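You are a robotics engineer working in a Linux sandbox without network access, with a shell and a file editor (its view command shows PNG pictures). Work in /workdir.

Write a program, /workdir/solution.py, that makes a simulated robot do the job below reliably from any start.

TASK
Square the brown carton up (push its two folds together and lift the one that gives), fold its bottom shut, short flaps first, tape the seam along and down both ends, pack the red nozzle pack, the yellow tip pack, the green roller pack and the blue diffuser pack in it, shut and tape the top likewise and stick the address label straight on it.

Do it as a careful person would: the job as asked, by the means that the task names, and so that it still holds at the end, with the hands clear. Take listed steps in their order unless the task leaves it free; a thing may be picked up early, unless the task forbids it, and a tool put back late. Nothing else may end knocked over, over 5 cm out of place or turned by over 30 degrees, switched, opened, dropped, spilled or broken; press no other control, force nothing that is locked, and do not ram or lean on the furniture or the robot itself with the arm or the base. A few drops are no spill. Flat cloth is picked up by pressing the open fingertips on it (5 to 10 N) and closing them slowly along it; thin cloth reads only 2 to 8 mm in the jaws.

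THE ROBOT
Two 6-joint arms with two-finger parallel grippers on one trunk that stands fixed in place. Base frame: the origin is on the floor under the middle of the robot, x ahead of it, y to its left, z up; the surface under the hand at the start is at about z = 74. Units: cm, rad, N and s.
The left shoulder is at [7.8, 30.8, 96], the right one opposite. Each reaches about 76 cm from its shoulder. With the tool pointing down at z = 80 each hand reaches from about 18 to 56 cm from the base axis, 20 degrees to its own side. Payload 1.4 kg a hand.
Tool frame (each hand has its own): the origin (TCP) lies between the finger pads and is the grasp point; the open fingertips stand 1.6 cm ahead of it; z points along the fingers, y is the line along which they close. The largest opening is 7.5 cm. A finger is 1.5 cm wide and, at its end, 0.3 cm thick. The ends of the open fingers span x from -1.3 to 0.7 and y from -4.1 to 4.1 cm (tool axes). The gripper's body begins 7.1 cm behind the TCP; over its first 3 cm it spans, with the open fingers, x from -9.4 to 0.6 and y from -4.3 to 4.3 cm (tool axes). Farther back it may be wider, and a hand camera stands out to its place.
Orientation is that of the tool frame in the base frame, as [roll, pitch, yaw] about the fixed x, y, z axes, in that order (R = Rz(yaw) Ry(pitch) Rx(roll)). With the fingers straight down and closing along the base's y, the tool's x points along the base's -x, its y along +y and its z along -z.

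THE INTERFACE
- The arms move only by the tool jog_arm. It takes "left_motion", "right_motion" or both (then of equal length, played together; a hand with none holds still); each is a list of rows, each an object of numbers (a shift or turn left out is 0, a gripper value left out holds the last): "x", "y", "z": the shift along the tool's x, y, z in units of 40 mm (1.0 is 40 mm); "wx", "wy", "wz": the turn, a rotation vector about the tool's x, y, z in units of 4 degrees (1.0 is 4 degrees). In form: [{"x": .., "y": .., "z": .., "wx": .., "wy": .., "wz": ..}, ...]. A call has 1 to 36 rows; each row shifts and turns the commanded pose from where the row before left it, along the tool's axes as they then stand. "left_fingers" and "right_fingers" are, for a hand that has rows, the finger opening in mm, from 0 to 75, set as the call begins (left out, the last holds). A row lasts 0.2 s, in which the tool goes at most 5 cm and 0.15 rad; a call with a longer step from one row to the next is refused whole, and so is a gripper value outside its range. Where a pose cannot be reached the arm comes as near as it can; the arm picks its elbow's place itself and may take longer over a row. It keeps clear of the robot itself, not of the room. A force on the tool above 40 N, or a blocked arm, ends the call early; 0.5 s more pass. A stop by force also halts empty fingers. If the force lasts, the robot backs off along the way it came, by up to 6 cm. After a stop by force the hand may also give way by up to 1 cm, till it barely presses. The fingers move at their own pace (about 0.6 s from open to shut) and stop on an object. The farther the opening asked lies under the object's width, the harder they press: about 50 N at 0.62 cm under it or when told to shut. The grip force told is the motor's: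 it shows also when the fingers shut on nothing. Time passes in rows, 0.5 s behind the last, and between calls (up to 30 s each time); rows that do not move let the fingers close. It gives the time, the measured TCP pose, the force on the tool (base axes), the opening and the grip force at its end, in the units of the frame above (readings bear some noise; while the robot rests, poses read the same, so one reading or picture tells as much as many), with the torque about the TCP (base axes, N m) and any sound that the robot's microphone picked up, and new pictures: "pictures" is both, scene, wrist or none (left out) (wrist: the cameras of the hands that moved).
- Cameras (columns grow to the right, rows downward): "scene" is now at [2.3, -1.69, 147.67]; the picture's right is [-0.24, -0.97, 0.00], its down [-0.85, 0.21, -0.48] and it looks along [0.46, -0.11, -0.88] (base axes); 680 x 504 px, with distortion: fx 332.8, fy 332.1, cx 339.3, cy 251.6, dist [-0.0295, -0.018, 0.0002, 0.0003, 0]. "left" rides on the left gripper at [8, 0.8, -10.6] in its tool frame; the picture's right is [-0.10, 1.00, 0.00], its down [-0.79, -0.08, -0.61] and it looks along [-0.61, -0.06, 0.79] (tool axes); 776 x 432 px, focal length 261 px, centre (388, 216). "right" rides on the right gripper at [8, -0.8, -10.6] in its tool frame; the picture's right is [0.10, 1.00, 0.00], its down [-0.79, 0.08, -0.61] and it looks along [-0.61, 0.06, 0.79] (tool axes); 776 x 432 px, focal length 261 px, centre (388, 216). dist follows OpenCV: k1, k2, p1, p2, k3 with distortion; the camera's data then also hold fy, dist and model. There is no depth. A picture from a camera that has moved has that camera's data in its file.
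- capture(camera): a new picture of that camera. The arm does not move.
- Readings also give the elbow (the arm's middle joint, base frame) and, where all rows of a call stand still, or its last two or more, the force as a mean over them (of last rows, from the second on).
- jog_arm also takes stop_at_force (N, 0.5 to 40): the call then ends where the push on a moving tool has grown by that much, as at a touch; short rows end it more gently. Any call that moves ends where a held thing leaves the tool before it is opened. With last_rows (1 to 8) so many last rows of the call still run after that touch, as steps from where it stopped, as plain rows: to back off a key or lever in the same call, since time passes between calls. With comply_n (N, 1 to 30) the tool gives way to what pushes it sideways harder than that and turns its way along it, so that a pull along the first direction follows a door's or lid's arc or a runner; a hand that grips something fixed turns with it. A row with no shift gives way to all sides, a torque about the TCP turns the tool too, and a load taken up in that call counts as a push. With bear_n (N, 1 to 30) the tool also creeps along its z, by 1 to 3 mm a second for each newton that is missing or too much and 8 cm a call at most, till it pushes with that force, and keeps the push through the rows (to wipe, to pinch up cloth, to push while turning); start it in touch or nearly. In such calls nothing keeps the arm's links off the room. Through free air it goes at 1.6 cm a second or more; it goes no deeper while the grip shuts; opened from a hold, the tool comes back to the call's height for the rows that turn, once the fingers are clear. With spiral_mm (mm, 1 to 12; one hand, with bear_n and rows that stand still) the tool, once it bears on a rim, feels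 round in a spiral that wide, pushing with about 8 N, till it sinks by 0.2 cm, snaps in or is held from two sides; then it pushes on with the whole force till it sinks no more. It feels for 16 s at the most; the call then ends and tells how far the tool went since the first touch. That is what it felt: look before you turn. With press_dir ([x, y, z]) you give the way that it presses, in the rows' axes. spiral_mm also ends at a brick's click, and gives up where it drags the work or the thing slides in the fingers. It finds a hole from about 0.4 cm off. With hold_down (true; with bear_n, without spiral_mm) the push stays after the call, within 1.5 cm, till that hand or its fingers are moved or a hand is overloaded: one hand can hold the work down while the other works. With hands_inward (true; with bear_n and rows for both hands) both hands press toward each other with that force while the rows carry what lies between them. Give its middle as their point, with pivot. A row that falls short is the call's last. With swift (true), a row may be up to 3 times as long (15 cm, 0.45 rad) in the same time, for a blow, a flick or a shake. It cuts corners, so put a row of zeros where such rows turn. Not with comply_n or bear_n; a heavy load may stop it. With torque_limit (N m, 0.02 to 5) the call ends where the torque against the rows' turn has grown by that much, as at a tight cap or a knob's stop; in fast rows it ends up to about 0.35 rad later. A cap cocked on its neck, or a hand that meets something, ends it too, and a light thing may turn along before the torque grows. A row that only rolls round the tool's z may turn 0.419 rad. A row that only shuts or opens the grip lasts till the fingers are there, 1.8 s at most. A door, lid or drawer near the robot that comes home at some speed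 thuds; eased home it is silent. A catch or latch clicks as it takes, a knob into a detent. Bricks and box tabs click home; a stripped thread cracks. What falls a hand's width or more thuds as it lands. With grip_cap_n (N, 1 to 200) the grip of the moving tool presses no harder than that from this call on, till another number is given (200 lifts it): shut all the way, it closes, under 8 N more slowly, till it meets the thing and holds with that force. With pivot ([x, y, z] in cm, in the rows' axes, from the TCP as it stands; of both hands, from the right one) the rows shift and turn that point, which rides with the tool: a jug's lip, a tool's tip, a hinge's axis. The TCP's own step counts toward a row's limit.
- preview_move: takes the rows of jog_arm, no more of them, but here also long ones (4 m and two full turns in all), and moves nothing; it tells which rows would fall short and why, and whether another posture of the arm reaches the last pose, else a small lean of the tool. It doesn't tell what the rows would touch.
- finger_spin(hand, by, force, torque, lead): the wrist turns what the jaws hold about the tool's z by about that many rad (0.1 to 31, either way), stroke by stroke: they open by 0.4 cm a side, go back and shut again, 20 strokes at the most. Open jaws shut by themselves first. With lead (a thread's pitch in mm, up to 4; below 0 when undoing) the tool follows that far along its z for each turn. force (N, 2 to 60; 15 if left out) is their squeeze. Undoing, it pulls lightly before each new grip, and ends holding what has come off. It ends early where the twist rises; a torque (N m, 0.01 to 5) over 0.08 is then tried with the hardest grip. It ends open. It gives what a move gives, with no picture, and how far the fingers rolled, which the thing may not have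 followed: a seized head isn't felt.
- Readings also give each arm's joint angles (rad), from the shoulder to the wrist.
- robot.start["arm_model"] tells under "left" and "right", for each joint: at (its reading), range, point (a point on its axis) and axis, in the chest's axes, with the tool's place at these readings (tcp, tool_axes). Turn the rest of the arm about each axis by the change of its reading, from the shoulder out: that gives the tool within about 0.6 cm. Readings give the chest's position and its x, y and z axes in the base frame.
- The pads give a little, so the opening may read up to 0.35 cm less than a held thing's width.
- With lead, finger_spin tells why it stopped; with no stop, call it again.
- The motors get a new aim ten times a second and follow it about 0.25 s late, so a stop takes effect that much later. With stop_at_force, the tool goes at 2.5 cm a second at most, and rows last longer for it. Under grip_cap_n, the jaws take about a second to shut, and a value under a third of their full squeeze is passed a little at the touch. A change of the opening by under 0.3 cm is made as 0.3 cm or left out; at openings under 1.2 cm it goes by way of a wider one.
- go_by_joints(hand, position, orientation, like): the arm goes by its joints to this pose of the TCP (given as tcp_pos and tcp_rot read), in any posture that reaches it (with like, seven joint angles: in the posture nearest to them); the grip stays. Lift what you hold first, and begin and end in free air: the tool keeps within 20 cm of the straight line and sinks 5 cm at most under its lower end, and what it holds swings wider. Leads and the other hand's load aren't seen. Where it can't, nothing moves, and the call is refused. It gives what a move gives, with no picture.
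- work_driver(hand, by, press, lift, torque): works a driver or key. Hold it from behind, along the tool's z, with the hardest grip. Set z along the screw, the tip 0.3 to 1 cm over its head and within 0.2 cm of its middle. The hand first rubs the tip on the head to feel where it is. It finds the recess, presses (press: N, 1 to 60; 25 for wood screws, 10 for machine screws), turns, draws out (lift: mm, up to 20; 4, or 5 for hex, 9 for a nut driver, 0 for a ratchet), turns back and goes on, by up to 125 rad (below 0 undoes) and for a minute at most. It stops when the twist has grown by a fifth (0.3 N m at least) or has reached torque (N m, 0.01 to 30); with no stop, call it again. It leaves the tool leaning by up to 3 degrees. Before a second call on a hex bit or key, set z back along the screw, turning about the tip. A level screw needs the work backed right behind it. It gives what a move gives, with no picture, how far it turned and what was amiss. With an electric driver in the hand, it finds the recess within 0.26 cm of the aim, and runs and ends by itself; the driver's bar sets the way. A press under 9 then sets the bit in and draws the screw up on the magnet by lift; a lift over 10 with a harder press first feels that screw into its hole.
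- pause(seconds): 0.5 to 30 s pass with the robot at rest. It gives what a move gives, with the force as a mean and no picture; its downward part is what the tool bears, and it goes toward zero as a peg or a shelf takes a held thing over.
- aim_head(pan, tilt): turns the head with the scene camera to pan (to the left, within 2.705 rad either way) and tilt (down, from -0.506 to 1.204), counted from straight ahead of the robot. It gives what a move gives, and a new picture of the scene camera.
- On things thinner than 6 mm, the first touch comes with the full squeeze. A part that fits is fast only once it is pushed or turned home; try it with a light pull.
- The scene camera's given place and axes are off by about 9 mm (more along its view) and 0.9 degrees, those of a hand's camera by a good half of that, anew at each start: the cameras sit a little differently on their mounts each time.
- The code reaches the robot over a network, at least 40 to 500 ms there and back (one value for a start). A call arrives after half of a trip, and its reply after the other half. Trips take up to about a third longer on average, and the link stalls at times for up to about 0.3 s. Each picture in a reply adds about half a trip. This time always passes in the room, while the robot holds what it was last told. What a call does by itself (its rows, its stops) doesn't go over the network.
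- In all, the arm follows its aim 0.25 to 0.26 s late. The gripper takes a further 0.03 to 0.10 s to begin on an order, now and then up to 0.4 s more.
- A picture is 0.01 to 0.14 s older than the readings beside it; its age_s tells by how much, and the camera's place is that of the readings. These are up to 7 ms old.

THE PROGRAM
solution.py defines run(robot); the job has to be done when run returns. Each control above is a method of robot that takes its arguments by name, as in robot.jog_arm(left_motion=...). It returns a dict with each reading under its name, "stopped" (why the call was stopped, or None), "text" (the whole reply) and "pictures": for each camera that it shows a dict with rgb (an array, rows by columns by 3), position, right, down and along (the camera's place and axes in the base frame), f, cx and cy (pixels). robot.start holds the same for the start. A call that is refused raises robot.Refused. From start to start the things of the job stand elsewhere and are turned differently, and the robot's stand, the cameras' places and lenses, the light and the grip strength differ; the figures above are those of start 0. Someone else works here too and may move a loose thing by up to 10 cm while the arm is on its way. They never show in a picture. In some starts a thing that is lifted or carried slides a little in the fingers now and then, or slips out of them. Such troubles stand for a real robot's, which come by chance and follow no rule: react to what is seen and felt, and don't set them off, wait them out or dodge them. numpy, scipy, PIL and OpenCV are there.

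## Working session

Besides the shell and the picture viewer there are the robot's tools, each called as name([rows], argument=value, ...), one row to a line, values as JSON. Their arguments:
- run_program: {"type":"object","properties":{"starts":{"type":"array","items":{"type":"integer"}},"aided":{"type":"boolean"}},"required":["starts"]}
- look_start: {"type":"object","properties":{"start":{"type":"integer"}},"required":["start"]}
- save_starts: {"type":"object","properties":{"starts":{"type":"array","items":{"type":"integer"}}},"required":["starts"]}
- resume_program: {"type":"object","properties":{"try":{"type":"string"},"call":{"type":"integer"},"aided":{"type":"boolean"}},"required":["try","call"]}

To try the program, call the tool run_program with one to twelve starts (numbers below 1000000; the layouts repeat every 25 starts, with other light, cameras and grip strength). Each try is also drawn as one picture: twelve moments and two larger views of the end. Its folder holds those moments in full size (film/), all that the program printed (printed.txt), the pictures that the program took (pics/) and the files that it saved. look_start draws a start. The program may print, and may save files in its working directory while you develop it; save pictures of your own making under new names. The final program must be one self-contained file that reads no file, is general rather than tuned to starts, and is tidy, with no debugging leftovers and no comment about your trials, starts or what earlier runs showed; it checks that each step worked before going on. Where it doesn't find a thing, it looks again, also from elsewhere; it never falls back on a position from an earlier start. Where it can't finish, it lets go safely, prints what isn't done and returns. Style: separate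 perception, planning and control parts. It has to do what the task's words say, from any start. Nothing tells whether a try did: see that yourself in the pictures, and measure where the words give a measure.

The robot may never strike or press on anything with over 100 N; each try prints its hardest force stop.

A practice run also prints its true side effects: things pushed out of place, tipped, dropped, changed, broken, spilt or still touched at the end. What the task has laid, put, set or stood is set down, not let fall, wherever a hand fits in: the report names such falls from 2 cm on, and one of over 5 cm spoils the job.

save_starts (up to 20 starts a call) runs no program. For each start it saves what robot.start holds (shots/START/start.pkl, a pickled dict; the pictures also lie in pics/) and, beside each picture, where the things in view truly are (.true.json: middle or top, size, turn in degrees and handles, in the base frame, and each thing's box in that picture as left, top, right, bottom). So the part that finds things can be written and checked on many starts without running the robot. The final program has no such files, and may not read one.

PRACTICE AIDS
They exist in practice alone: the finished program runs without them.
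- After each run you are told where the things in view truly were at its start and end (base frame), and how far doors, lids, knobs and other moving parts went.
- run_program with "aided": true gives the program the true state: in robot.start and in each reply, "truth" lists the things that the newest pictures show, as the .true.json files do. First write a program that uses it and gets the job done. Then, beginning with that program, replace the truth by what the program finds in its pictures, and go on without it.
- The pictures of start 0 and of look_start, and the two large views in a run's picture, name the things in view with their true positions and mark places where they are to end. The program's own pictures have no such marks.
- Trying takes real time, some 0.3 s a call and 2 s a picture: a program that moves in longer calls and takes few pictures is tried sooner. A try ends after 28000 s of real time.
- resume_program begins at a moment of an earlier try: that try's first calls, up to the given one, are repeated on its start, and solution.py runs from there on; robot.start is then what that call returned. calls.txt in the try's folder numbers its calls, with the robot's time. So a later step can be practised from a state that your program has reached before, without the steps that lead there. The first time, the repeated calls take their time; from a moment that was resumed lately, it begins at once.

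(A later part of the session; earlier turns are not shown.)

View /workdir/v/m.png

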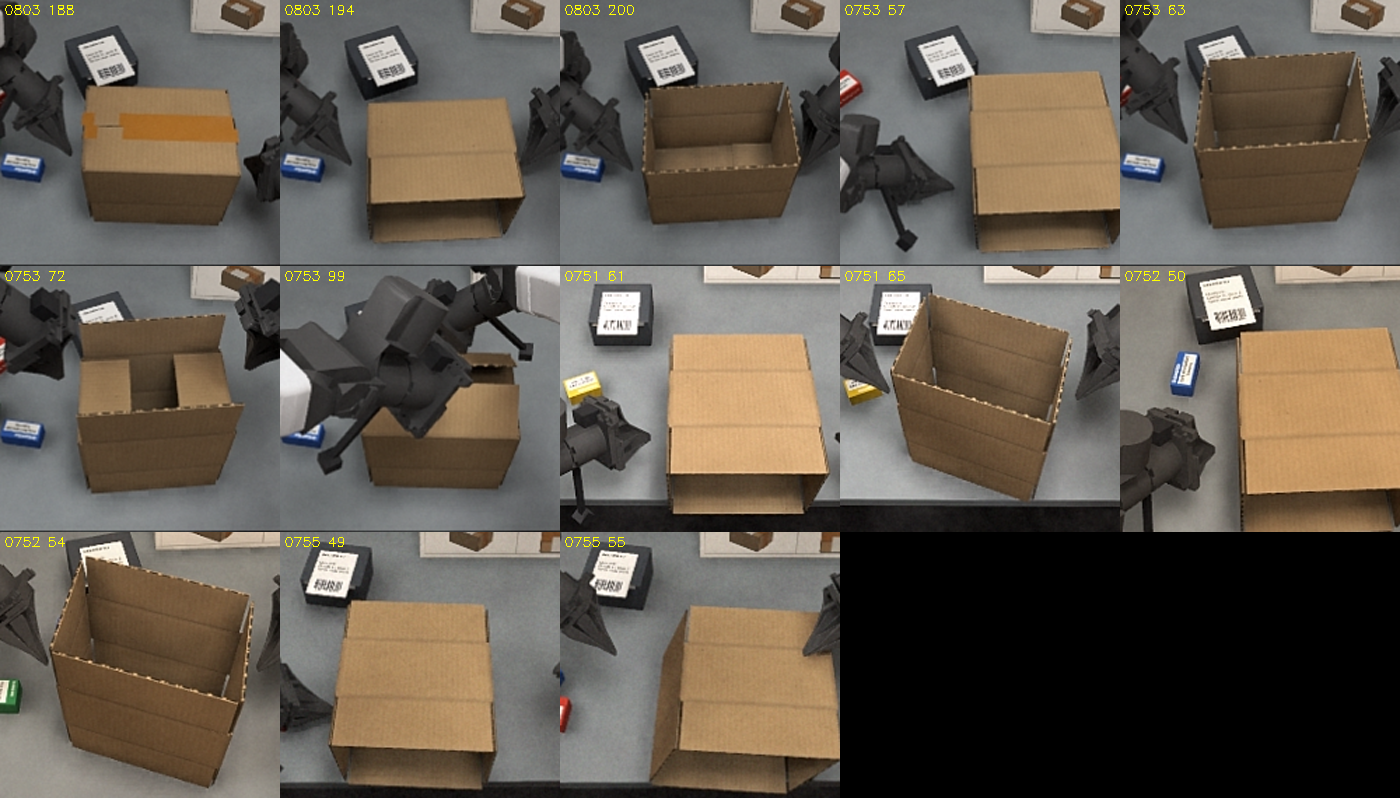

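```bash
cd /workdir; wc -l src/*.py; cat src/a_geometry.py
```

```text
   300 src/a_geometry.py
   422 src/b_perception.py
   127 src/c_planning.py
   452 src/c_poses.py
   168 src/d_control.py
   603 src/e_job.py
  2072 total
import contextlib
import functools
import itertools
import math
import re
from collections import namedtuple

import cv2
import numpy as np
from scipy import optimize
from scipy.spatial.transform import Rotation

# =====================================================================================================================
# Geometry: frames, the arms' kinematics and the sizes of the things. Lengths are in cm, angles in degrees unless said.
# =====================================================================================================================

AHEAD, LEFT, UP = np.eye(3)
TABLE = 74.0
SIDES = ("left", "right")
INWARD = {"left": -1.0, "right": 1.0}

Pose = namedtuple("Pose", "p R")
Block = namedtuple("Block", "centre R half")


def vec(*values):
    return np.array(values, float)


def norm(v):
    return float(np.linalg.norm(v))


def unit(v):
    return np.asarray(v, float) / norm(v)


def sin(angle):
    return math.sin(math.radians(angle))


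def cos(angle):
    return math.cos(math.radians(angle))


def wrap(angle, period=360.0):
    return (angle + period / 2) % period - period / 2


def rot_x(angle):
    c, s = cos(angle), sin(angle)
    return np.array([[1, 0, 0], [0, c, -s], [0, s, c]])


def rot_y(angle):
    c, s = cos(angle), sin(angle)
    return np.array([[c, 0, s], [0, 1, 0], [-s, 0, c]])


def rot_z(angle):
    c, s = cos(angle), sin(angle)
    return np.array([[c, -s, 0], [s, c, 0], [0, 0, 1]])


def turn_of(R):
    """The rotation vector (rad) of a rotation matrix."""
    return cv2.Rodrigues(np.asarray(R, float))[0].ravel()


def turned_by(w):
    """The rotation matrix of a rotation vector (rad)."""
    return cv2.Rodrigues(np.asarray(w, float))[0]


def angle_between(Ra, Rb):
    return math.degrees(math.acos(np.clip((np.trace(Ra.T @ Rb) - 1) / 2, -1, 1)))


def pointing(pitch, yaw=0.0, roll=0.0):
    """Tool axes with the fingers down, then leaning forward by pitch and to the left by roll, then turned by yaw."""
    return rot_z(yaw) @ rot_x(roll) @ rot_y(-pitch) @ np.diag([-1.0, 1.0, -1.0])


def tool_axes(z, x):
    """Tool axes with the fingers along z and the camera's side towards x."""
    z = unit(z)
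    x = unit(x - z * np.dot(x, z))
    return np.column_stack([x, np.cross(z, x), z])


def leaning(azimuth, lean, camera):
    """Tool axes with one finger above the other, leaning towards an azimuth, and the camera to the left (1) or right (-1)."""
    return tool_axes(rot_z(azimuth) @ vec(sin(lean), 0, -cos(lean)), rot_z(azimuth) @ LEFT * camera)


TIP = vec(0.0, 0.0, 1.6)
FINGER_THICKNESS, FULL_OPENING = 0.3, 7.5


def finger_edge(sign, opening=0.0):
    """The outer edge of one fingertip, in tool axes."""
    return TIP + LEFT * sign * (opening / 2 + FINGER_THICKNESS)


def placing(point, R, offset=TIP):
    """The tool pose that puts a point of the hand (offset, in tool axes) on a point of the room."""
    return Pose(point - R @ offset, R)


def shifted(pose, shift):
    return Pose(pose.p + shift, pose.R)


def between(a, b, t):
    return Pose(a.p + (b.p - a.p) * t, a.R @ turned_by(turn_of(a.R.T @ b.R) * t))


# An arm's links, its joints' limits (rad) and their stiffness (N m / rad).
SHOULDER = {side: vec(6.01, -30.0 * INWARD[side], 96.02) for side in SIDES}
SHOULDER_OUT, UPPER_ARM, FOREARM, FOREARM_BEND, WRIST_LINK, HAND_LINK, HAND_CRANK = 2.0, 26.4, 25.225, 0.24, 7.39, 16.64, 4.4
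JOINT_LOW = vec(-2.583, -1.536, 0.035, -1.536, 0.035, -2.059)
JOINT_HIGH = vec(3.019, 2.059, 3.054, 1.536, 3.107, 2.059)
JOINT_STIFFNESS = vec(80, 80, 80, 10, 10, 10)
CAMERA_HEAD = vec(8.3, 0.8, -11.2)
STAND_FRONT, STAND_TOP = 16.0, 85.5


def solve_joints(side, pose):
    """The joint angles for a tool pose, and by how much (rad) the tightest joint stays within its limits."""
    m = INWARD[side]
    wrist = pose.p - HAND_LINK * pose.R[:, 2] - HAND_CRANK * pose.R[:, 0] - SHOULDER[side]
    pan = math.atan2(wrist[1], wrist[0])
    local = rot_z(-math.degrees(pan)) @ pose.R
    bend = math.asin(min(1.0, max(-1.0, -local[1, 2])))
    pitch = (math.atan2(local[0, 2], local[2, 2]) + 1.0) % (2 * math.pi) - 1.0
    roll = math.atan2(local[1, 0], local[1, 1])
    out = math.hypot(wrist[0], wrist[1]) - SHOULDER_OUT - WRIST_LINK * math.sin(pitch)
    high = wrist[2] - WRIST_LINK * math.cos(pitch)
    span = math.hypot(out, high)
    elbow = math.acos(min(1.0, max(-1.0, (span ** 2 - UPPER_ARM ** 2 - FOREARM ** 2) / (2 * UPPER_ARM * FOREARM))))
    lift = math.atan2(out, high) - math.atan2(FOREARM * math.sin(elbow), UPPER_ARM + FOREARM * math.cos(elbow))
    q = vec(m * pan, lift, elbow + FOREARM_BEND, pitch - lift - elbow - FOREARM_BEND, math.pi / 2 + m * bend, m * roll)
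    return q, min((q - JOINT_LOW).min(), (JOINT_HIGH - q).min(), (UPPER_ARM + FOREARM - span) / 12.0)


def arm_chain(side, q):
    """For joint angles: the places and axes of the six joints, and the tool pose."""
    m = INWARD[side]
    plane = rot_z(math.degrees(m * q[0]))
    pitch = q[1] + q[2] + q[3]
    places = [SHOULDER[side], SHOULDER[side] + SHOULDER_OUT * plane[:, 0]]
    for length, angle in ((UPPER_ARM, q[1]), (FOREARM, q[1] + q[2] - FOREARM_BEND), (WRIST_LINK, pitch)):
        places.append(places[-1] + length * (math.sin(angle) * plane[:, 0] + math.cos(angle) * UP))
    wrist = plane @ rot_y(math.degrees(pitch))
    R = wrist @ rot_x(math.degrees(m * (q[4] - math.pi / 2))) @ rot_z(math.degrees(m * q[5]))
    axes = [m * UP, plane[:, 1], plane[:, 1], plane[:, 1], m * wrist[:, 0], m * R[:, 2]]
    tool = Pose(places[4] + HAND_LINK * R[:, 2] + HAND_CRANK * R[:, 0], R)
    return np.array(places + [places[4]]), np.array(axes), tool


def reach_margin(side, *poses):
    """How well the arm reaches all these poses, with its camera clear of the stand and the table; below zero it cannot."""
    least = np.inf
    for pose in poses:
        x, _, z = pose.p + pose.R @ (CAMERA_HEAD * vec(1, -INWARD[side], 1))
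        room = min(math.hypot(max(x - STAND_FRONT, 0), max(z - STAND_TOP, 0)) - 3.0, z - TABLE - 3.5)
        least = min(least, solve_joints(side, pose)[1], room / 12.0)
    return least


def within_reach(side, pose):
    """The pose itself, or the one that the arm comes to with its joints held just within their limits."""
    q, margin = solve_joints(side, pose)
    if margin > 0.01:
        return pose
    q[2] = max(q[2], FOREARM_BEND + 0.12)
    return arm_chain(side, np.clip(q, JOINT_LOW + 0.012, JOINT_HIGH - 0.012))[2]


def bearing(side, pose, *loads):
    """The command under which the soft arm stands at a pose while the hand exerts forces; a load is (point, force in N)."""
    q = solve_joints(side, pose)[0]
    places, axes, tool = arm_chain(side, q)
    torques = sum(np.einsum("ij,ij->i", np.cross((point - places) / 100.0, force), axes) for point, force in loads)
    moved = arm_chain(side, q + torques / JOINT_STIFFNESS)[2]
    return Pose(pose.p + moved.p - tool.p, moved.R @ tool.R.T @ pose.R)


def exerted(side, aim, pose, point):
    """The force (N) that a hand exerts at a point, told by how far its joints have given way; the wrist rubs least."""
    q = solve_joints(side, pose)[0]
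    places, axes, _ = arm_chain(side, q)
    weights = vec(1, 1, 1, 8, 8, 8)
    levers = np.cross(axes, (point - places) / 100.0) * weights[:, None]
    return np.linalg.lstsq(levers, (solve_joints(side, aim)[0] - q) * JOINT_STIFFNESS * weights, rcond=None)[0]


def yaw_of(R):
    return math.degrees(math.atan2(R[1, 0], R[0, 0]))


def azimuth_from(side, point):
    """The direction in which an arm stretches towards a point."""
    return math.degrees(math.atan2(point[1] - SHOULDER[side][1], point[0] - SHOULDER[side][0]))


def on_table(x, y, yaw):
    """A frame that lies on the table."""
    return Pose(vec(x, y, TABLE), rot_z(yaw))


def spot(frame, x, y, z):
    """A point given in a frame."""
    return frame.p + frame.R @ vec(x, y, z)


def block(centre, yaw, size):
    return Block(np.asarray(centre, float), rot_z(yaw), np.asarray(size, float) / 2)


def block_on(frame, size, x=0.0, y=0.0):
    """A block that stands on a frame's plane."""
    return Block(spot(frame, x, y, size[2] / 2), frame.R, np.asarray(size, float) / 2)


def corners(solid):
    return solid.centre + np.array(list(itertools.product((-1, 1), repeat=3))) * solid.half @ solid.R.T


def clearance(balls, blocks):
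    """The least distance between balls and blocks; below zero they overlap."""
    least = np.inf
    for centre, R, half in blocks:
        beyond = np.abs((balls[:, :3] - centre) @ R) - half
        distance = np.linalg.norm(np.maximum(beyond, 0), axis=1) + np.minimum(beyond.max(axis=1), 0)
        least = min(least, (distance - balls[:, 3]).min())
    return least


def gap_between(solid, blocks):
    """The distance along the table between a block that stands on it and other blocks."""
    across = [np.linspace(-half, half, 2 + int(half)) for half in solid.half[:2]]
    points = [vec(*(solid.centre + solid.R @ vec(x, y, 0))[:2], TABLE + 0.5, 0.0) for x, y in itertools.product(*across)]
    return clearance(np.array(points), blocks)


def edge_distance(table, points):
    """How far the outermost of the points lies within the table's edges."""
    return float((table.half[:2] - np.abs((np.atleast_2d(points) - table.centre) @ table.R)[:, :2]).min())


def within(table, points, margin=0.0):
    return edge_distance(table, points) > margin


def alike(a, b, distance, angle):
    return norm(a.p - b.p) < distance and angle_between(a.R, b.R) < angle


# The carton: its frame lies under its middle, with y along the seam. While it is flat, the frame lies under the middle
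# of the lower long wall, with the bottom flaps towards -x and the fold that gives on the -y side.
HALF_WIDTH, HALF_LENGTH, FLAP = 7.85, 11.35, 7.5
HALF_TUBE = 12.55
FLAT_SIZE, FLAT_MIDDLE = (2 * HALF_TUBE, 37.0, 1.0), -7.5
BOTTOM_UP, UPRIGHT = 17.85, 10.45
FOLD_BRACED, FOLD_GIVING, SHORT_WALL = 11.0, -26.0, 15.0

# The upper flaps of the standing box, in the order of folding: the hand that folds it, its outward direction, how far
# out and how far above the box's top its hinge lies, its half length, how far it is folded and where it then rests.
Flap = namedtuple("Flap", "name side out half rise reach end rest")
FLAPS = (Flap("left", "left", LEFT, 11.15, -0.6, 7.4, 141.0, 90.0), Flap("right", "right", -LEFT, 11.15, -0.6, 7.4, 141.0, 90.0),
         Flap("far", "right", AHEAD, 7.7, -0.25, 11.0, 90.0, 53.0), Flap("near", "left", -AHEAD, 7.7, -0.25, 11.0, 90.0, 53.0))

PACKS = {"red": (8.0, 5.4, 3.0), "yellow": (6.2, 4.2, 2.8), "green": (4.6, 4.6, 3.2), "blue": (7.2, 3.6, 3.0)}

# The label's frame lies under its middle, with x towards the back of the feeder.
LABEL_LENGTH, LABEL_WIDTH, FEEDER_HEIGHT = 11.4, 7.6, 7.5

# The tape gun: x runs from the handle to the roller, z along the roll's axis; lying, its middle is at GUN_HEIGHT.
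GUN_HEIGHT, TAPE_WIDTH = 2.9, 4.8
GUN_ROLL, ROLL_RADIUS = vec(3.75, 0.85, 0.0), 5.4
GUN_ROLLER, ROLLER_RADIUS = vec(14.15, -5.05, 0.0), 1.2
GUN_HANDLE = Block(vec(-8.7, -1.75, 0.0), np.eye(3), vec(6.3, 1.3, 1.1))


def flat_block(frame):
    return block_on(frame, FLAT_SIZE, y=FLAT_MIDDLE)


def box_block(frame, height):
    return block_on(frame, (2 * HALF_WIDTH, 2 * HALF_LENGTH, height))


def feeder_block(label):
    return block_on(label, (11.8, 12.0, FEEDER_HEIGHT), x=2.6)


def gun_blocks(frame):
    return [block_on(frame, (12.6, 2.6, 4.0), -8.7, -1.75), block_on(frame, (10.8, 10.8, 5.6), 3.75, 0.85),
            block_on(frame, (8.0, 7.5, 5.8), 12.0, -2.7)]
```

```bash
cd /workdir; cat src/e_job.py | sed -n 1,420p
```

```text
class Roller:
    """Leads the roller of the gun in the right hand round the box; places are in the box's frame."""

    def __init__(self, arms, box):
        self.arms, self.box = arms, box
        self.roller, self.drift = GUN_ROLLER.copy(), np.zeros(3)

    def gun(self):
        p, R = self.arms.pose("right")
        R = R @ GUN_GRASP.R.T
        return Pose(p + R @ (self.roller - GUN_ROLLER - GUN_GRASP.p), R)

    def place(self):
        return self.box.R.T @ (spot(self.gun(), *GUN_ROLLER) - self.box.p)

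    def correct(self, offset):
        """Takes note that the roller truly lies that far from where it was thought to be."""
        self.roller = self.roller + self.gun().R.T @ self.box.R @ offset

    def go(self, along, height, lean, force=(0.0, 0.0), learn=(0.6, 0.0, 0.0)):
        goal = vec(0.0, along, height)
        self.arms.move({"right": taping_pose(self.box, goal + self.drift, lean, self.roller, force)}, step=0.7, turn=4.0)
        self.drift = np.clip(self.drift + vec(*learn) * (goal - self.place()), -3.0, 3.0)


class Job:
    """The steps of the job. Each starts from what is seen, checks its outcome and may be tried again."""

    def __init__(self, robot):
        self.arms = Arms(robot)
        self.eyes = Eyes(robot, self.arms)
        self.bench = Bench()
        self.station = self.gun_home = self.gun_rest = self.held = None

    # --- Looking, and getting over trouble ---

    def park(self, *sides):
        self.arms.travel({side: PARKED[side] for side in sides or SIDES}, self.bench.blocks())

    def look_round(self):
        self.park()
        self.eyes.calibrate()
        bench, view = self.bench, self.eyes.scene()
        bench.table = find_table(view)
        bench.leaflet = [solid for solid in [find_leaflet(view, bench.table)] if solid]
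        self.see_things(PACKS)
        found = self.eyes.find({"carton": lambda view: find_flat_carton(view, bench.table)})
        bench.carton = on_table(*expect(found, "the flat carton is not found")["carton"])
        self.gun_home = bench.gun

    def see_things(self, packs):
        """Finds the gun, the label and some packs; the hands are parked."""
        bench = self.bench
        found = self.eyes.find({"tape gun": lambda view: find_gun(view, bench.table), "label": lambda view: find_label(view, bench.table)})
        for name in ("tape gun", "label"):
            expect(name in found or bench.carton, f"the {name} is not found")
        bench.gun = on_table(*found["tape gun"]) if "tape gun" in found else bench.gun
        bench.label = on_table(*found["label"]) if "label" in found else bench.label
        taken = gun_blocks(bench.gun) + ([bench.solid()] if bench.carton and bench.form is not FLAT else [])
        found = self.eyes.find({name: functools.partial(find_pack, name=name, table=bench.table, taken=taken) for name in packs}) if packs else {}
        bench.packs.update({name: on_table(*values) for name, values in found.items()})
        for name in packs:
            expect(name in bench.packs, f"the {name} pack is not found")
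        return found

    def see_carton(self, form=None, near=None):
        """Finds the carton in a form. Returns the further values of that form."""
        bench = self.bench
        bench.form, bench.carton = form or bench.form, near or bench.carton
        found = self.eyes.find({"carton": lambda view: find_carton(view, bench.table, bench.form, bench.carton)})
        values = expect(found, "the carton is not seen as it should be")["carton"]
        bench.carton = on_table(*values[:3])
        return values[3:]

    def approach(self, goals, fingers=None):
        """Brings the hands up to the carton, and makes sure that it has stayed where it was."""
        before = self.bench.carton
        self.arms.travel(goals, self.bench.blocks(), keep=2.0)
        self.arms.settle(goals, fingers)
        self.see_carton()
        expect(alike(before, self.bench.carton, 1.5, 6.0), "the carton has moved")
        self.bench.carton = before

    def free_hands(self):
        """Takes the pressure off, sets down what is held and parks the hands."""
        arms = self.arms
        arms.move({side: arms.pose(side) for side in SIDES})
        if self.gun_rest and arms.opening("right") > 1.5:
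            self.park("left")
            self.put_gun()
        if self.held and arms.opening(self.held[0]) > 2.5:
            self.put_pack(self.held[-1])
        self.gun_rest = self.held = None
        arms.load = {side: np.zeros((0, 4)) for side in SIDES}
        self.park()

    def attempt(self, step, *arguments, tries=4):
        """Runs a step; after trouble the hands come away and everything is looked at afresh for another try."""
        for left in range(tries, 0, -1):
            try:
                return step(*arguments)
            except Trouble:
                if left == 1:
                    raise
            self.free_hands()
            self.see_things(list(self.bench.packs))
            self.see_carton()

    # --- Loose things on the table ---

    def drag(self, frames, presses, force):
        """Drags a flat thing along its frames and a little beyond, for what the fingertips lag; they are over it."""
        arms = self.arms
        frames = frames + [between(frames[0], frames[-1], 1 + 1.0 / max(norm(frames[-1].p - frames[0].p), 4.0))]

        def hands(frame, before, offsets):
            poses = {}
            for side, press in presses.items():
                way = spot(frame, *press.point) - spot(before, *press.point)
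                poses[side] = press_pose(side, shifted(frame, offsets[side]), press, 0.0, force * (0.35 * way / (norm(way) + 0.1) - UP))
            return poses

        arms.move(hands(frames[0], frames[0], dict.fromkeys(presses, np.zeros(3))))
        felt = {side: arms.point(side, finger_edge(-press.camera)) - spot(frames[0], *press.point) for side, press in presses.items()}
        arms.move(together([hands(frame, before, felt) for before, frame in zip(frames, frames[1:])]), step=1.3)
        arms.move({side: [arms.pose(side), shifted(arms.pose(side), UP * 4.0)] for side in presses}, step=1.5)

    def see_pack_below(self, side, name):
        pack = self.bench.packs[name]
        fit = find_pack_below(self.eyes.hand(side), name, pack)
        seen = on_table(*fit.values)
        expect(fit.misfit < 0.3 and alike(seen, pack, 2.5, 20.0), f"the {name} pack has moved")
        return seen

    def take_pack(self, side, name, pick):
        arms, bench = self.arms, self.bench
        pack, (length, width, _) = bench.packs[name], PACKS[name]
        over = pick_pose(pack, pick, HOVER)
        arms.travel({other(side): PARKED[other(side)], side: over}, bench.blocks())
        arms.settle({side: over}, {side: FULL_OPENING})
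        seen = self.see_pack_below(side, name)
        arms.move({side: [arms.lagging(side, pick_pose(seen, pick, height)) for height in (HOVER - 0.5, 0.0)]}, step=1.2)
        expect(arms.pose(side).p[2] < TABLE + GRIP_HEIGHT + 1.0, f"a finger has landed on the {name} pack")
        arms.grip(side, 0.0, 20.0)
        if abs(arms.opening(side) - width) > 0.6:
            arms.let_go(side, FULL_OPENING)
            arms.move({side: over}, step=1.5)
            raise Trouble(f"the {name} pack is not in the jaws")
        body = [spot(pack, end * (length - width) / 2, 0, width / 2) for end in (-1, 1)]
        arms.load[side] = np.array([np.r_[over.R.T @ (point - pick_pose(pack, pick).p), width / 2] for point in body])
        self.held = side, name, pick, pack
        arms.move({side: shifted(arms.aim[side], UP * HOVER)}, step=1.5)

    def put_pack(self, place):
        arms, bench = self.arms, self.bench
        side, name, pick, _ = self.held
        over = pick_pose(place, pick, HOVER)
        arms.travel({side: over}, bench.blocks(name), keep=1.5)
        arms.move({side: [arms.lagging(side, pick_pose(place, pick, height)) for height in (1.0, -0.5)]})
        bench.packs[name], self.held = place, None
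        arms.let_go(side, min(PACKS[name][1] + 2.0, FULL_OPENING))
        arms.move({side: shifted(arms.aim[side], UP * (HOVER + 0.5))}, step=1.8)

    def clear_away(self, needed):
        """Moves the packs out of the room that is needed, to where the left hand can take them later."""
        bench = self.bench
        standing = [box_block(self.station, BOTTOM_UP)]

        def in_the_way(name):
            pack = bench.packs[name]
            return (gap_between(block_on(pack, PACKS[name]), needed) < -1.0
                    or not plan_pick(name, pack, bench.blocks(name, "carton", *waiting(name)) + standing))

        def waiting(name):
            return list(PACKS)[:list(PACKS).index(name)]

        for _ in range(12):
            names = sorted(filter(in_the_way, bench.packs), key=lambda name: norm(bench.packs[name].p - SHOULDER["left"]))
            if not names:
                return
            moves = ((side, name, plan_set_aside(side, name, bench.packs[name], bench.blocks(name), room, bench.table, standing if room else []))
                     for side, room in (("left", needed), ("right", needed), ("right", [])) for name in names)
            move = next((move for move in moves if move[2]), None)
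            if move:
                side, name, (pick, place) = move
                self.take_pack(side, name, pick)
                self.put_pack(place)
                continue
            pulls = ((name, plan_pull(name, bench.packs[name], bench.blocks(name), bench.table)) for name in names[::-1])
            name, (frames, presses) = expect(next((pull for pull in pulls if pull[1]), None), "a pack can be neither taken nor pulled")
            self.pull_pack(name, frames, presses)
        raise Trouble("the packs do not get out of the way")

    def pull_pack(self, name, frames, presses):
        (side, press), = presses.items()
        over = press_pose(side, frames[0], press, 3.0)
        self.arms.travel({other(side): PARKED[other(side)], side: over}, self.bench.blocks(), keep=2.0)
        self.arms.settle({side: over})
        offset = self.see_pack_below(side, name).p - frames[0].p
        self.drag([shifted(frame, offset) for frame in frames], presses, 4.0)
        self.bench.packs[name] = frames[-1]
        self.park()
        self.see_things([name])

    # --- Squaring the carton up ---

    def square_up(self):
        bench = self.bench
        self.station = expect(plan_station(bench.fixtures(), bench.table), "there is no room to work in")
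        for bother in (0.06, 0.1, 0.14, 0.2, 0.3, 0.4):
            if bench.form is not FLAT:
                break
            place = plan_squaring_place(bench.carton, self.station, bench.blocks("carton", *PACKS), bench.table, bother)
            expect(place, "there is no room to square the carton")
            self.clear_away(room_needed(self.station) + [flat_block(frame) for frame in sweep(bench.carton, place)]
                            + [block_on(place, (14.0, 21.0, 10.0), x=-2.0, y=FOLD_BRACED + 9.5)])
            if place is bench.carton:
                self.open_out()
            else:
                frames, presses = expect(plan_drag(bench.carton, place, bench.blocks("carton"), bench.table), "the carton cannot be dragged")
                self.approach({side: press_pose(side, frames[0], press, 3.5) for side, press in presses.items()})
                self.drag(frames, presses, 7.0)
                self.see_carton(near=frames[-1])
        expect(bench.form is not FLAT, "the carton stays flat")
        if self.see_tube() < 80.0:
            self.bend_again()
            expect(self.see_tube() > 77.0, "the carton does not stay square")

    def see_tube(self):
        """Finds the carton anywhere between flat and square. Returns the angle of its short walls."""
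        lean, = self.see_carton()
        self.bench.form = tube_form(lean) if lean > 15.0 else FLAT
        return lean

    def open_out(self):
        """Pushes the two folds of the flat carton together and lifts the one that gives."""
        arms, carton = self.arms, self.bench.carton
        along = carton.R @ LEFT

        def hands(gap, left_height, right_height):
            return {"left": bracing_pose(carton, spot(carton, -0.5, FOLD_BRACED + gap[0], left_height)),
                    "right": fork_pose(carton, spot(carton, -0.5, FOLD_GIVING - gap[1], right_height))}

        def tips():
            return arms.point("left", BRACING_TIP), arms.point("right", FORK_TIP)

        self.approach(hands((2.3, 3.0), 2.5, 2.5), {"right": FORK_OPENING})
        arms.move(hands((2.3, 3.0), -1.3, -1.3), step=0.5)
        left_floor, right_floor = (tip[2] - TABLE for tip in tips())
        arms.move(together([hands((2.3, 3.0), left_floor + 0.4, right_floor + 0.3), hands((-0.2, -0.7), left_floor + 0.2, right_floor + 0.1)]), step=0.7)
        braced, giving = (vec(*tip[:2], TABLE + floor) for tip, floor in zip(tips(), (left_floor, right_floor)))
        for steps in (((4, 0.0), (7, 1.5), (10, 3.0)), ((13, 4.0), (15, 5.5), (15, 7.0)), ((19, 7.0),)):
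            arms.move(together([{"left": bracing_pose(carton, braced, 0, -along * 0.7 * force - UP * 7.0),
                                 "right": fork_pose(carton, giving + UP * lift, along * force - UP * (force * lift / 37 if lift else 2.0))}
                                for force, lift in steps]), step=0.6, turn=2.0)
            closer = (braced - giving - tips()[0] + tips()[1]) @ along
            if closer > 1.6:
                break
        self.bench.form = tube_form(40.0)
        expect(closer > 1.6 and tips()[1][2] > giving[2] + 2.5, "the fold does not give")
        self.bend_over(carton, braced, giving, 40)

    def bend_again(self):
        arms, carton, (lean,) = self.arms, self.bench.carton, self.bench.form.more
        braced, giving = spot(carton, -0.5, FOLD_BRACED + 0.3, 0.3), spot(carton, -0.5, FOLD_GIVING - 0.3, 0.0)
        self.approach({"left": bracing_pose(carton, braced + carton.R @ vec(0, 2.5, 1.5), lean),
                       "right": fork_pose(carton, giving + carton.R @ (fold_arc(lean) - LEFT * 3.5))}, {"right": FORK_OPENING})
        arms.move({"left": bracing_pose(carton, braced, lean), "right": fork_pose(carton, giving + carton.R @ fold_arc(lean))})
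        self.bend_over(carton, braced, giving, int(lean))

    def bend_over(self, carton, braced, giving, start):
        """Leads the fold that gives well past square and holds it there, so that the card springs back to square."""
        def hands(angle, radius=SHORT_WALL, effort=1.0):
            point = giving + carton.R @ fold_arc(angle, radius)
            push = unit(braced - point) * np.interp(angle, (40, 60, 100, 120), (7, 3.5, 2, 0.5)) - UP * np.interp(angle, (100, 120), (0, 2))
            brace = (carton.R @ -LEFT * np.interp(angle, (40, 60), (5, 2)) - UP * 6.0) * (angle < 118)
            return {"left": bracing_pose(carton, braced + UP * 0.4 * (angle >= 118), angle, brace), "right": fork_pose(carton, point, push * effort)}

        self.arms.move(together([hands(angle) for angle in [*range(start, 114, 10), 117, 122, 128, OVERBEND]]), step=1.2, turn=3.0)
        self.bench.form = tube_form(88.0)
        self.arms.pause(20.0)
        back = [hands(angle, radius, 0.0)["right"] for angle, radius in ((120, 15), (105, 15), (95, 15.3), (85, 15.5), (75, 16), (65, 18.5))]
        self.arms.move({"right": back}, step=1.4)

    # --- Moving the box between the fingertips ---

    def squeeze_along(self, frames, holds):
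        def hands(frame, gap, force=0.0):
            return {side: squeeze_pose(side, frame, holds[side], gap, force) for side in SIDES}

        self.approach(hands(frames[0], STAND_OFF))
        self.arms.move(together([hands(frames[0], 0.0)] + [hands(frame, -0.4, SQUEEZE) for frame in frames]), step=1.1, turn=3.3)
        self.arms.move(together([hands(frames[-1], 0.0), hands(frames[-1], STAND_OFF)]), step=1.2)

    def shift_box(self, goal, distance=2.0, angle=6.0):
        bench = self.bench
        for _ in range(4):
            if alike(bench.carton, goal, distance, angle):
                return
            beyond = Pose(goal.p, between(bench.carton, goal, 1.06).R)
            height = min(2 * bench.solid().half[2] / 2 + 1.0, 12.0)
            frames, holds = expect(plan_shift(bench.carton, beyond, height, bench.solid(), bench.blocks("carton")), "the box cannot be shifted")
            self.squeeze_along(frames, holds)
            self.see_carton(near=on_table(*frames[-1].p[:2], yaw_of(frames[-1].R)))
        expect(alike(bench.carton, goal, 2 * distance, 2 * angle), "the box does not come to its place")

    def roll_box(self, grip, ahead, form, behind=0.0):
        """Rolls the box forward to the station, held at grip (x, z); its middle ends that far behind the fingertips."""
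        bench = self.bench
        if bench.form is form:
            return

        def plan():
            start = Pose(spot(bench.carton, grip[0], 0, grip[1]), bench.carton.R)
            return plan_roll(start, self.station, ahead, bench.solid(), bench.blocks("carton"))

        way = plan() if alike(bench.carton, self.station, 14.0, 25.0) else None
        if not way:
            self.shift_box(self.station)
            way = expect(plan(), "the box cannot be rolled")
        before = bench.form
        self.squeeze_along(*way)
        try:
            flaps = self.see_carton(form, shifted(self.station, -AHEAD * behind))
            expect(np.abs(flaps).max(initial=0.0) < 22.0, "the box has not rolled as it should")
        except Trouble:
            bench.form = before
            raise

    # --- The flaps ---

    def fold_flap(self, number, top):
        """Leads a fingertip along a flap's arc, while the other hand braces the box and feels how far it gives way."""
        self.shift_box(self.station, 3.0, 10.0)
        arms, box, flap = self.arms, self.bench.carton, FLAPS[number]
        side = flap.side

        def felt(hand):
            return box.R.T @ (arms.point(hand) - box.p)

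        self.approach(flap_poses(box, flap, top, 0, 2.5))
        arms.move(flap_poses(box, flap, top, 0, effort=1.0), step=0.8)
        braced, drift, given = felt(other(side)), np.zeros(3), np.zeros(3)
        for angle in [*range(15, int(flap.end) - 8, 15), flap.end, flap.end]:
            contacts = flap_contacts(flap, top, angle)
            (tip, axes, force), (wall, brace_axes, brace) = contacts[side], contacts[other(side)]
            flat = angle == flap.end == 90
            arms.move({side: contact_pose(side, box, tip + given + drift, axes, force, 1.0 + 0.4 * flat),
                       other(side): contact_pose(other(side), box, wall + flap.out * ((braced - wall) @ flap.out), brace_axes, brace)}, step=0.8)
            given = flap.out * ((felt(other(side)) - braced) @ flap.out) if angle < 75 else given
            lag = tip + given - felt(side)
            drift = np.clip(drift + 0.7 * lag * vec(1, 1, 1 - flat), -3.0, 3.0)
        folded = norm(lag[:2]) < 1.8 and -1.9 < lag[2] < 1.3
        arms.pause((6.0 if flat else 14.0) if folded else 0.5)
        steps = [(angle, 0.0) for angle in np.arange(flap.end - 18, 30, -20)] + [(20, 2.5)]
        back = [flap_poses(shifted(box, box.R @ given), flap, top, *step) for step in steps]
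        arms.move({side: [poses[side] for poses in back], other(side): back[-1][other(side)]}, step=1.6, turn=5.0)
        self.see_carton(standing_form(top, number + folded))
        expect(folded, f"the {flap.name} flap is not folded")

    def fold(self, top):
        for number in range(len(FLAPS)):
            self.attempt(self.fold_flap, number, top)

    # --- The tape ---

    def see_gun(self):
        found = self.eyes.find({"gun": lambda view: find_gun(view, self.bench.table)})
        self.bench.gun = on_table(*expect(found, "the tape gun is not found")["gun"])

    def reach_for_gun(self, over, opening):
        """Brings the open right hand over the gun, and makes sure that the gun has stayed where it was."""
        bench = self.bench
        self.arms.travel({"left": PARKED["left"], "right": over}, bench.blocks())
        self.arms.settle({"right": over}, {"right": opening})
        view = self.eyes.scene()
        fit = fit_outline(view, view.evidence("gun"), gun_shape, [(*bench.gun.p[:2], yaw_of(bench.gun.R))], (0.5, 0.5, 3.0))
        expect(fit.misfit < 0.25 and alike(on_table(*fit.values), bench.gun, 2.0, 15.0), "the tape gun has moved")

    def tow_gun(self, frames, tow):
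        arms = self.arms
        self.reach_for_gun(towing_pose(frames[0], tow, HOVER), 6.0)
        arms.move({"right": arms.lagging("right", towing_pose(frames[0], tow))}, step=1.2)
        arms.grip("right", 0.0)
        held = abs(arms.opening("right") - 2.6) < 0.8
        if held:
            arms.move({"right": [towing_pose(frame, tow) for frame in frames]}, step=1.0)
            arms.settle({"right": towing_pose(frames[-1], tow)}, tolerance=0.5)
            self.bench.gun = frames[-1]
        arms.move({"right": arms.pose("right")})
        arms.grip("right", 5.0)
        arms.move({"right": shifted(arms.aim["right"], UP * HOVER)}, step=1.6)
        expect(held, "the gun's handle is not in the jaws")
        self.park()
        self.see_gun()

    def take_gun(self):
        arms, bench = self.arms, self.bench
        for _ in range(3):
            if gun_fitness(bench.gun, bench.blocks("gun")) < 0.02:
                self.tow_gun(*expect(plan_tow_ready(bench.gun, bench.blocks("gun"), bench.table), "the tape gun is out of reach"))
        self.reach_for_gun(gun_grasp_pose(bench.gun, 7.0), 6.0)
        arms.move({"right": arms.lagging("right", gun_grasp_pose(bench.gun))}, step=1.4)
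        arms.grip("right", 0.0)
        if abs(arms.opening("right") - 2.6) > 0.6:
            arms.grip("right", 6.0)
            arms.move({"right": gun_grasp_pose(bench.gun, 7.0)}, step=1.5)
            raise Trouble("the gun's handle is not in the jaws")
        self.gun_rest, bench.gun, arms.load["right"] = bench.gun, None, GUN_IN_HAND
        arms.move({"right": self.carrying(8.0)}, step=1.3)

    def carrying(self, height):
        return bearing("right", gun_grasp_pose(self.gun_rest, height), (spot(self.gun_rest, *GUN_MIDDLE), UP * GUN_WEIGHT))

    def put_gun(self):
        arms = self.arms
        arms.travel({"right": self.carrying(8.0)}, self.bench.blocks())
        arms.move({"right": self.carrying(2.5)}, step=1.5)
```

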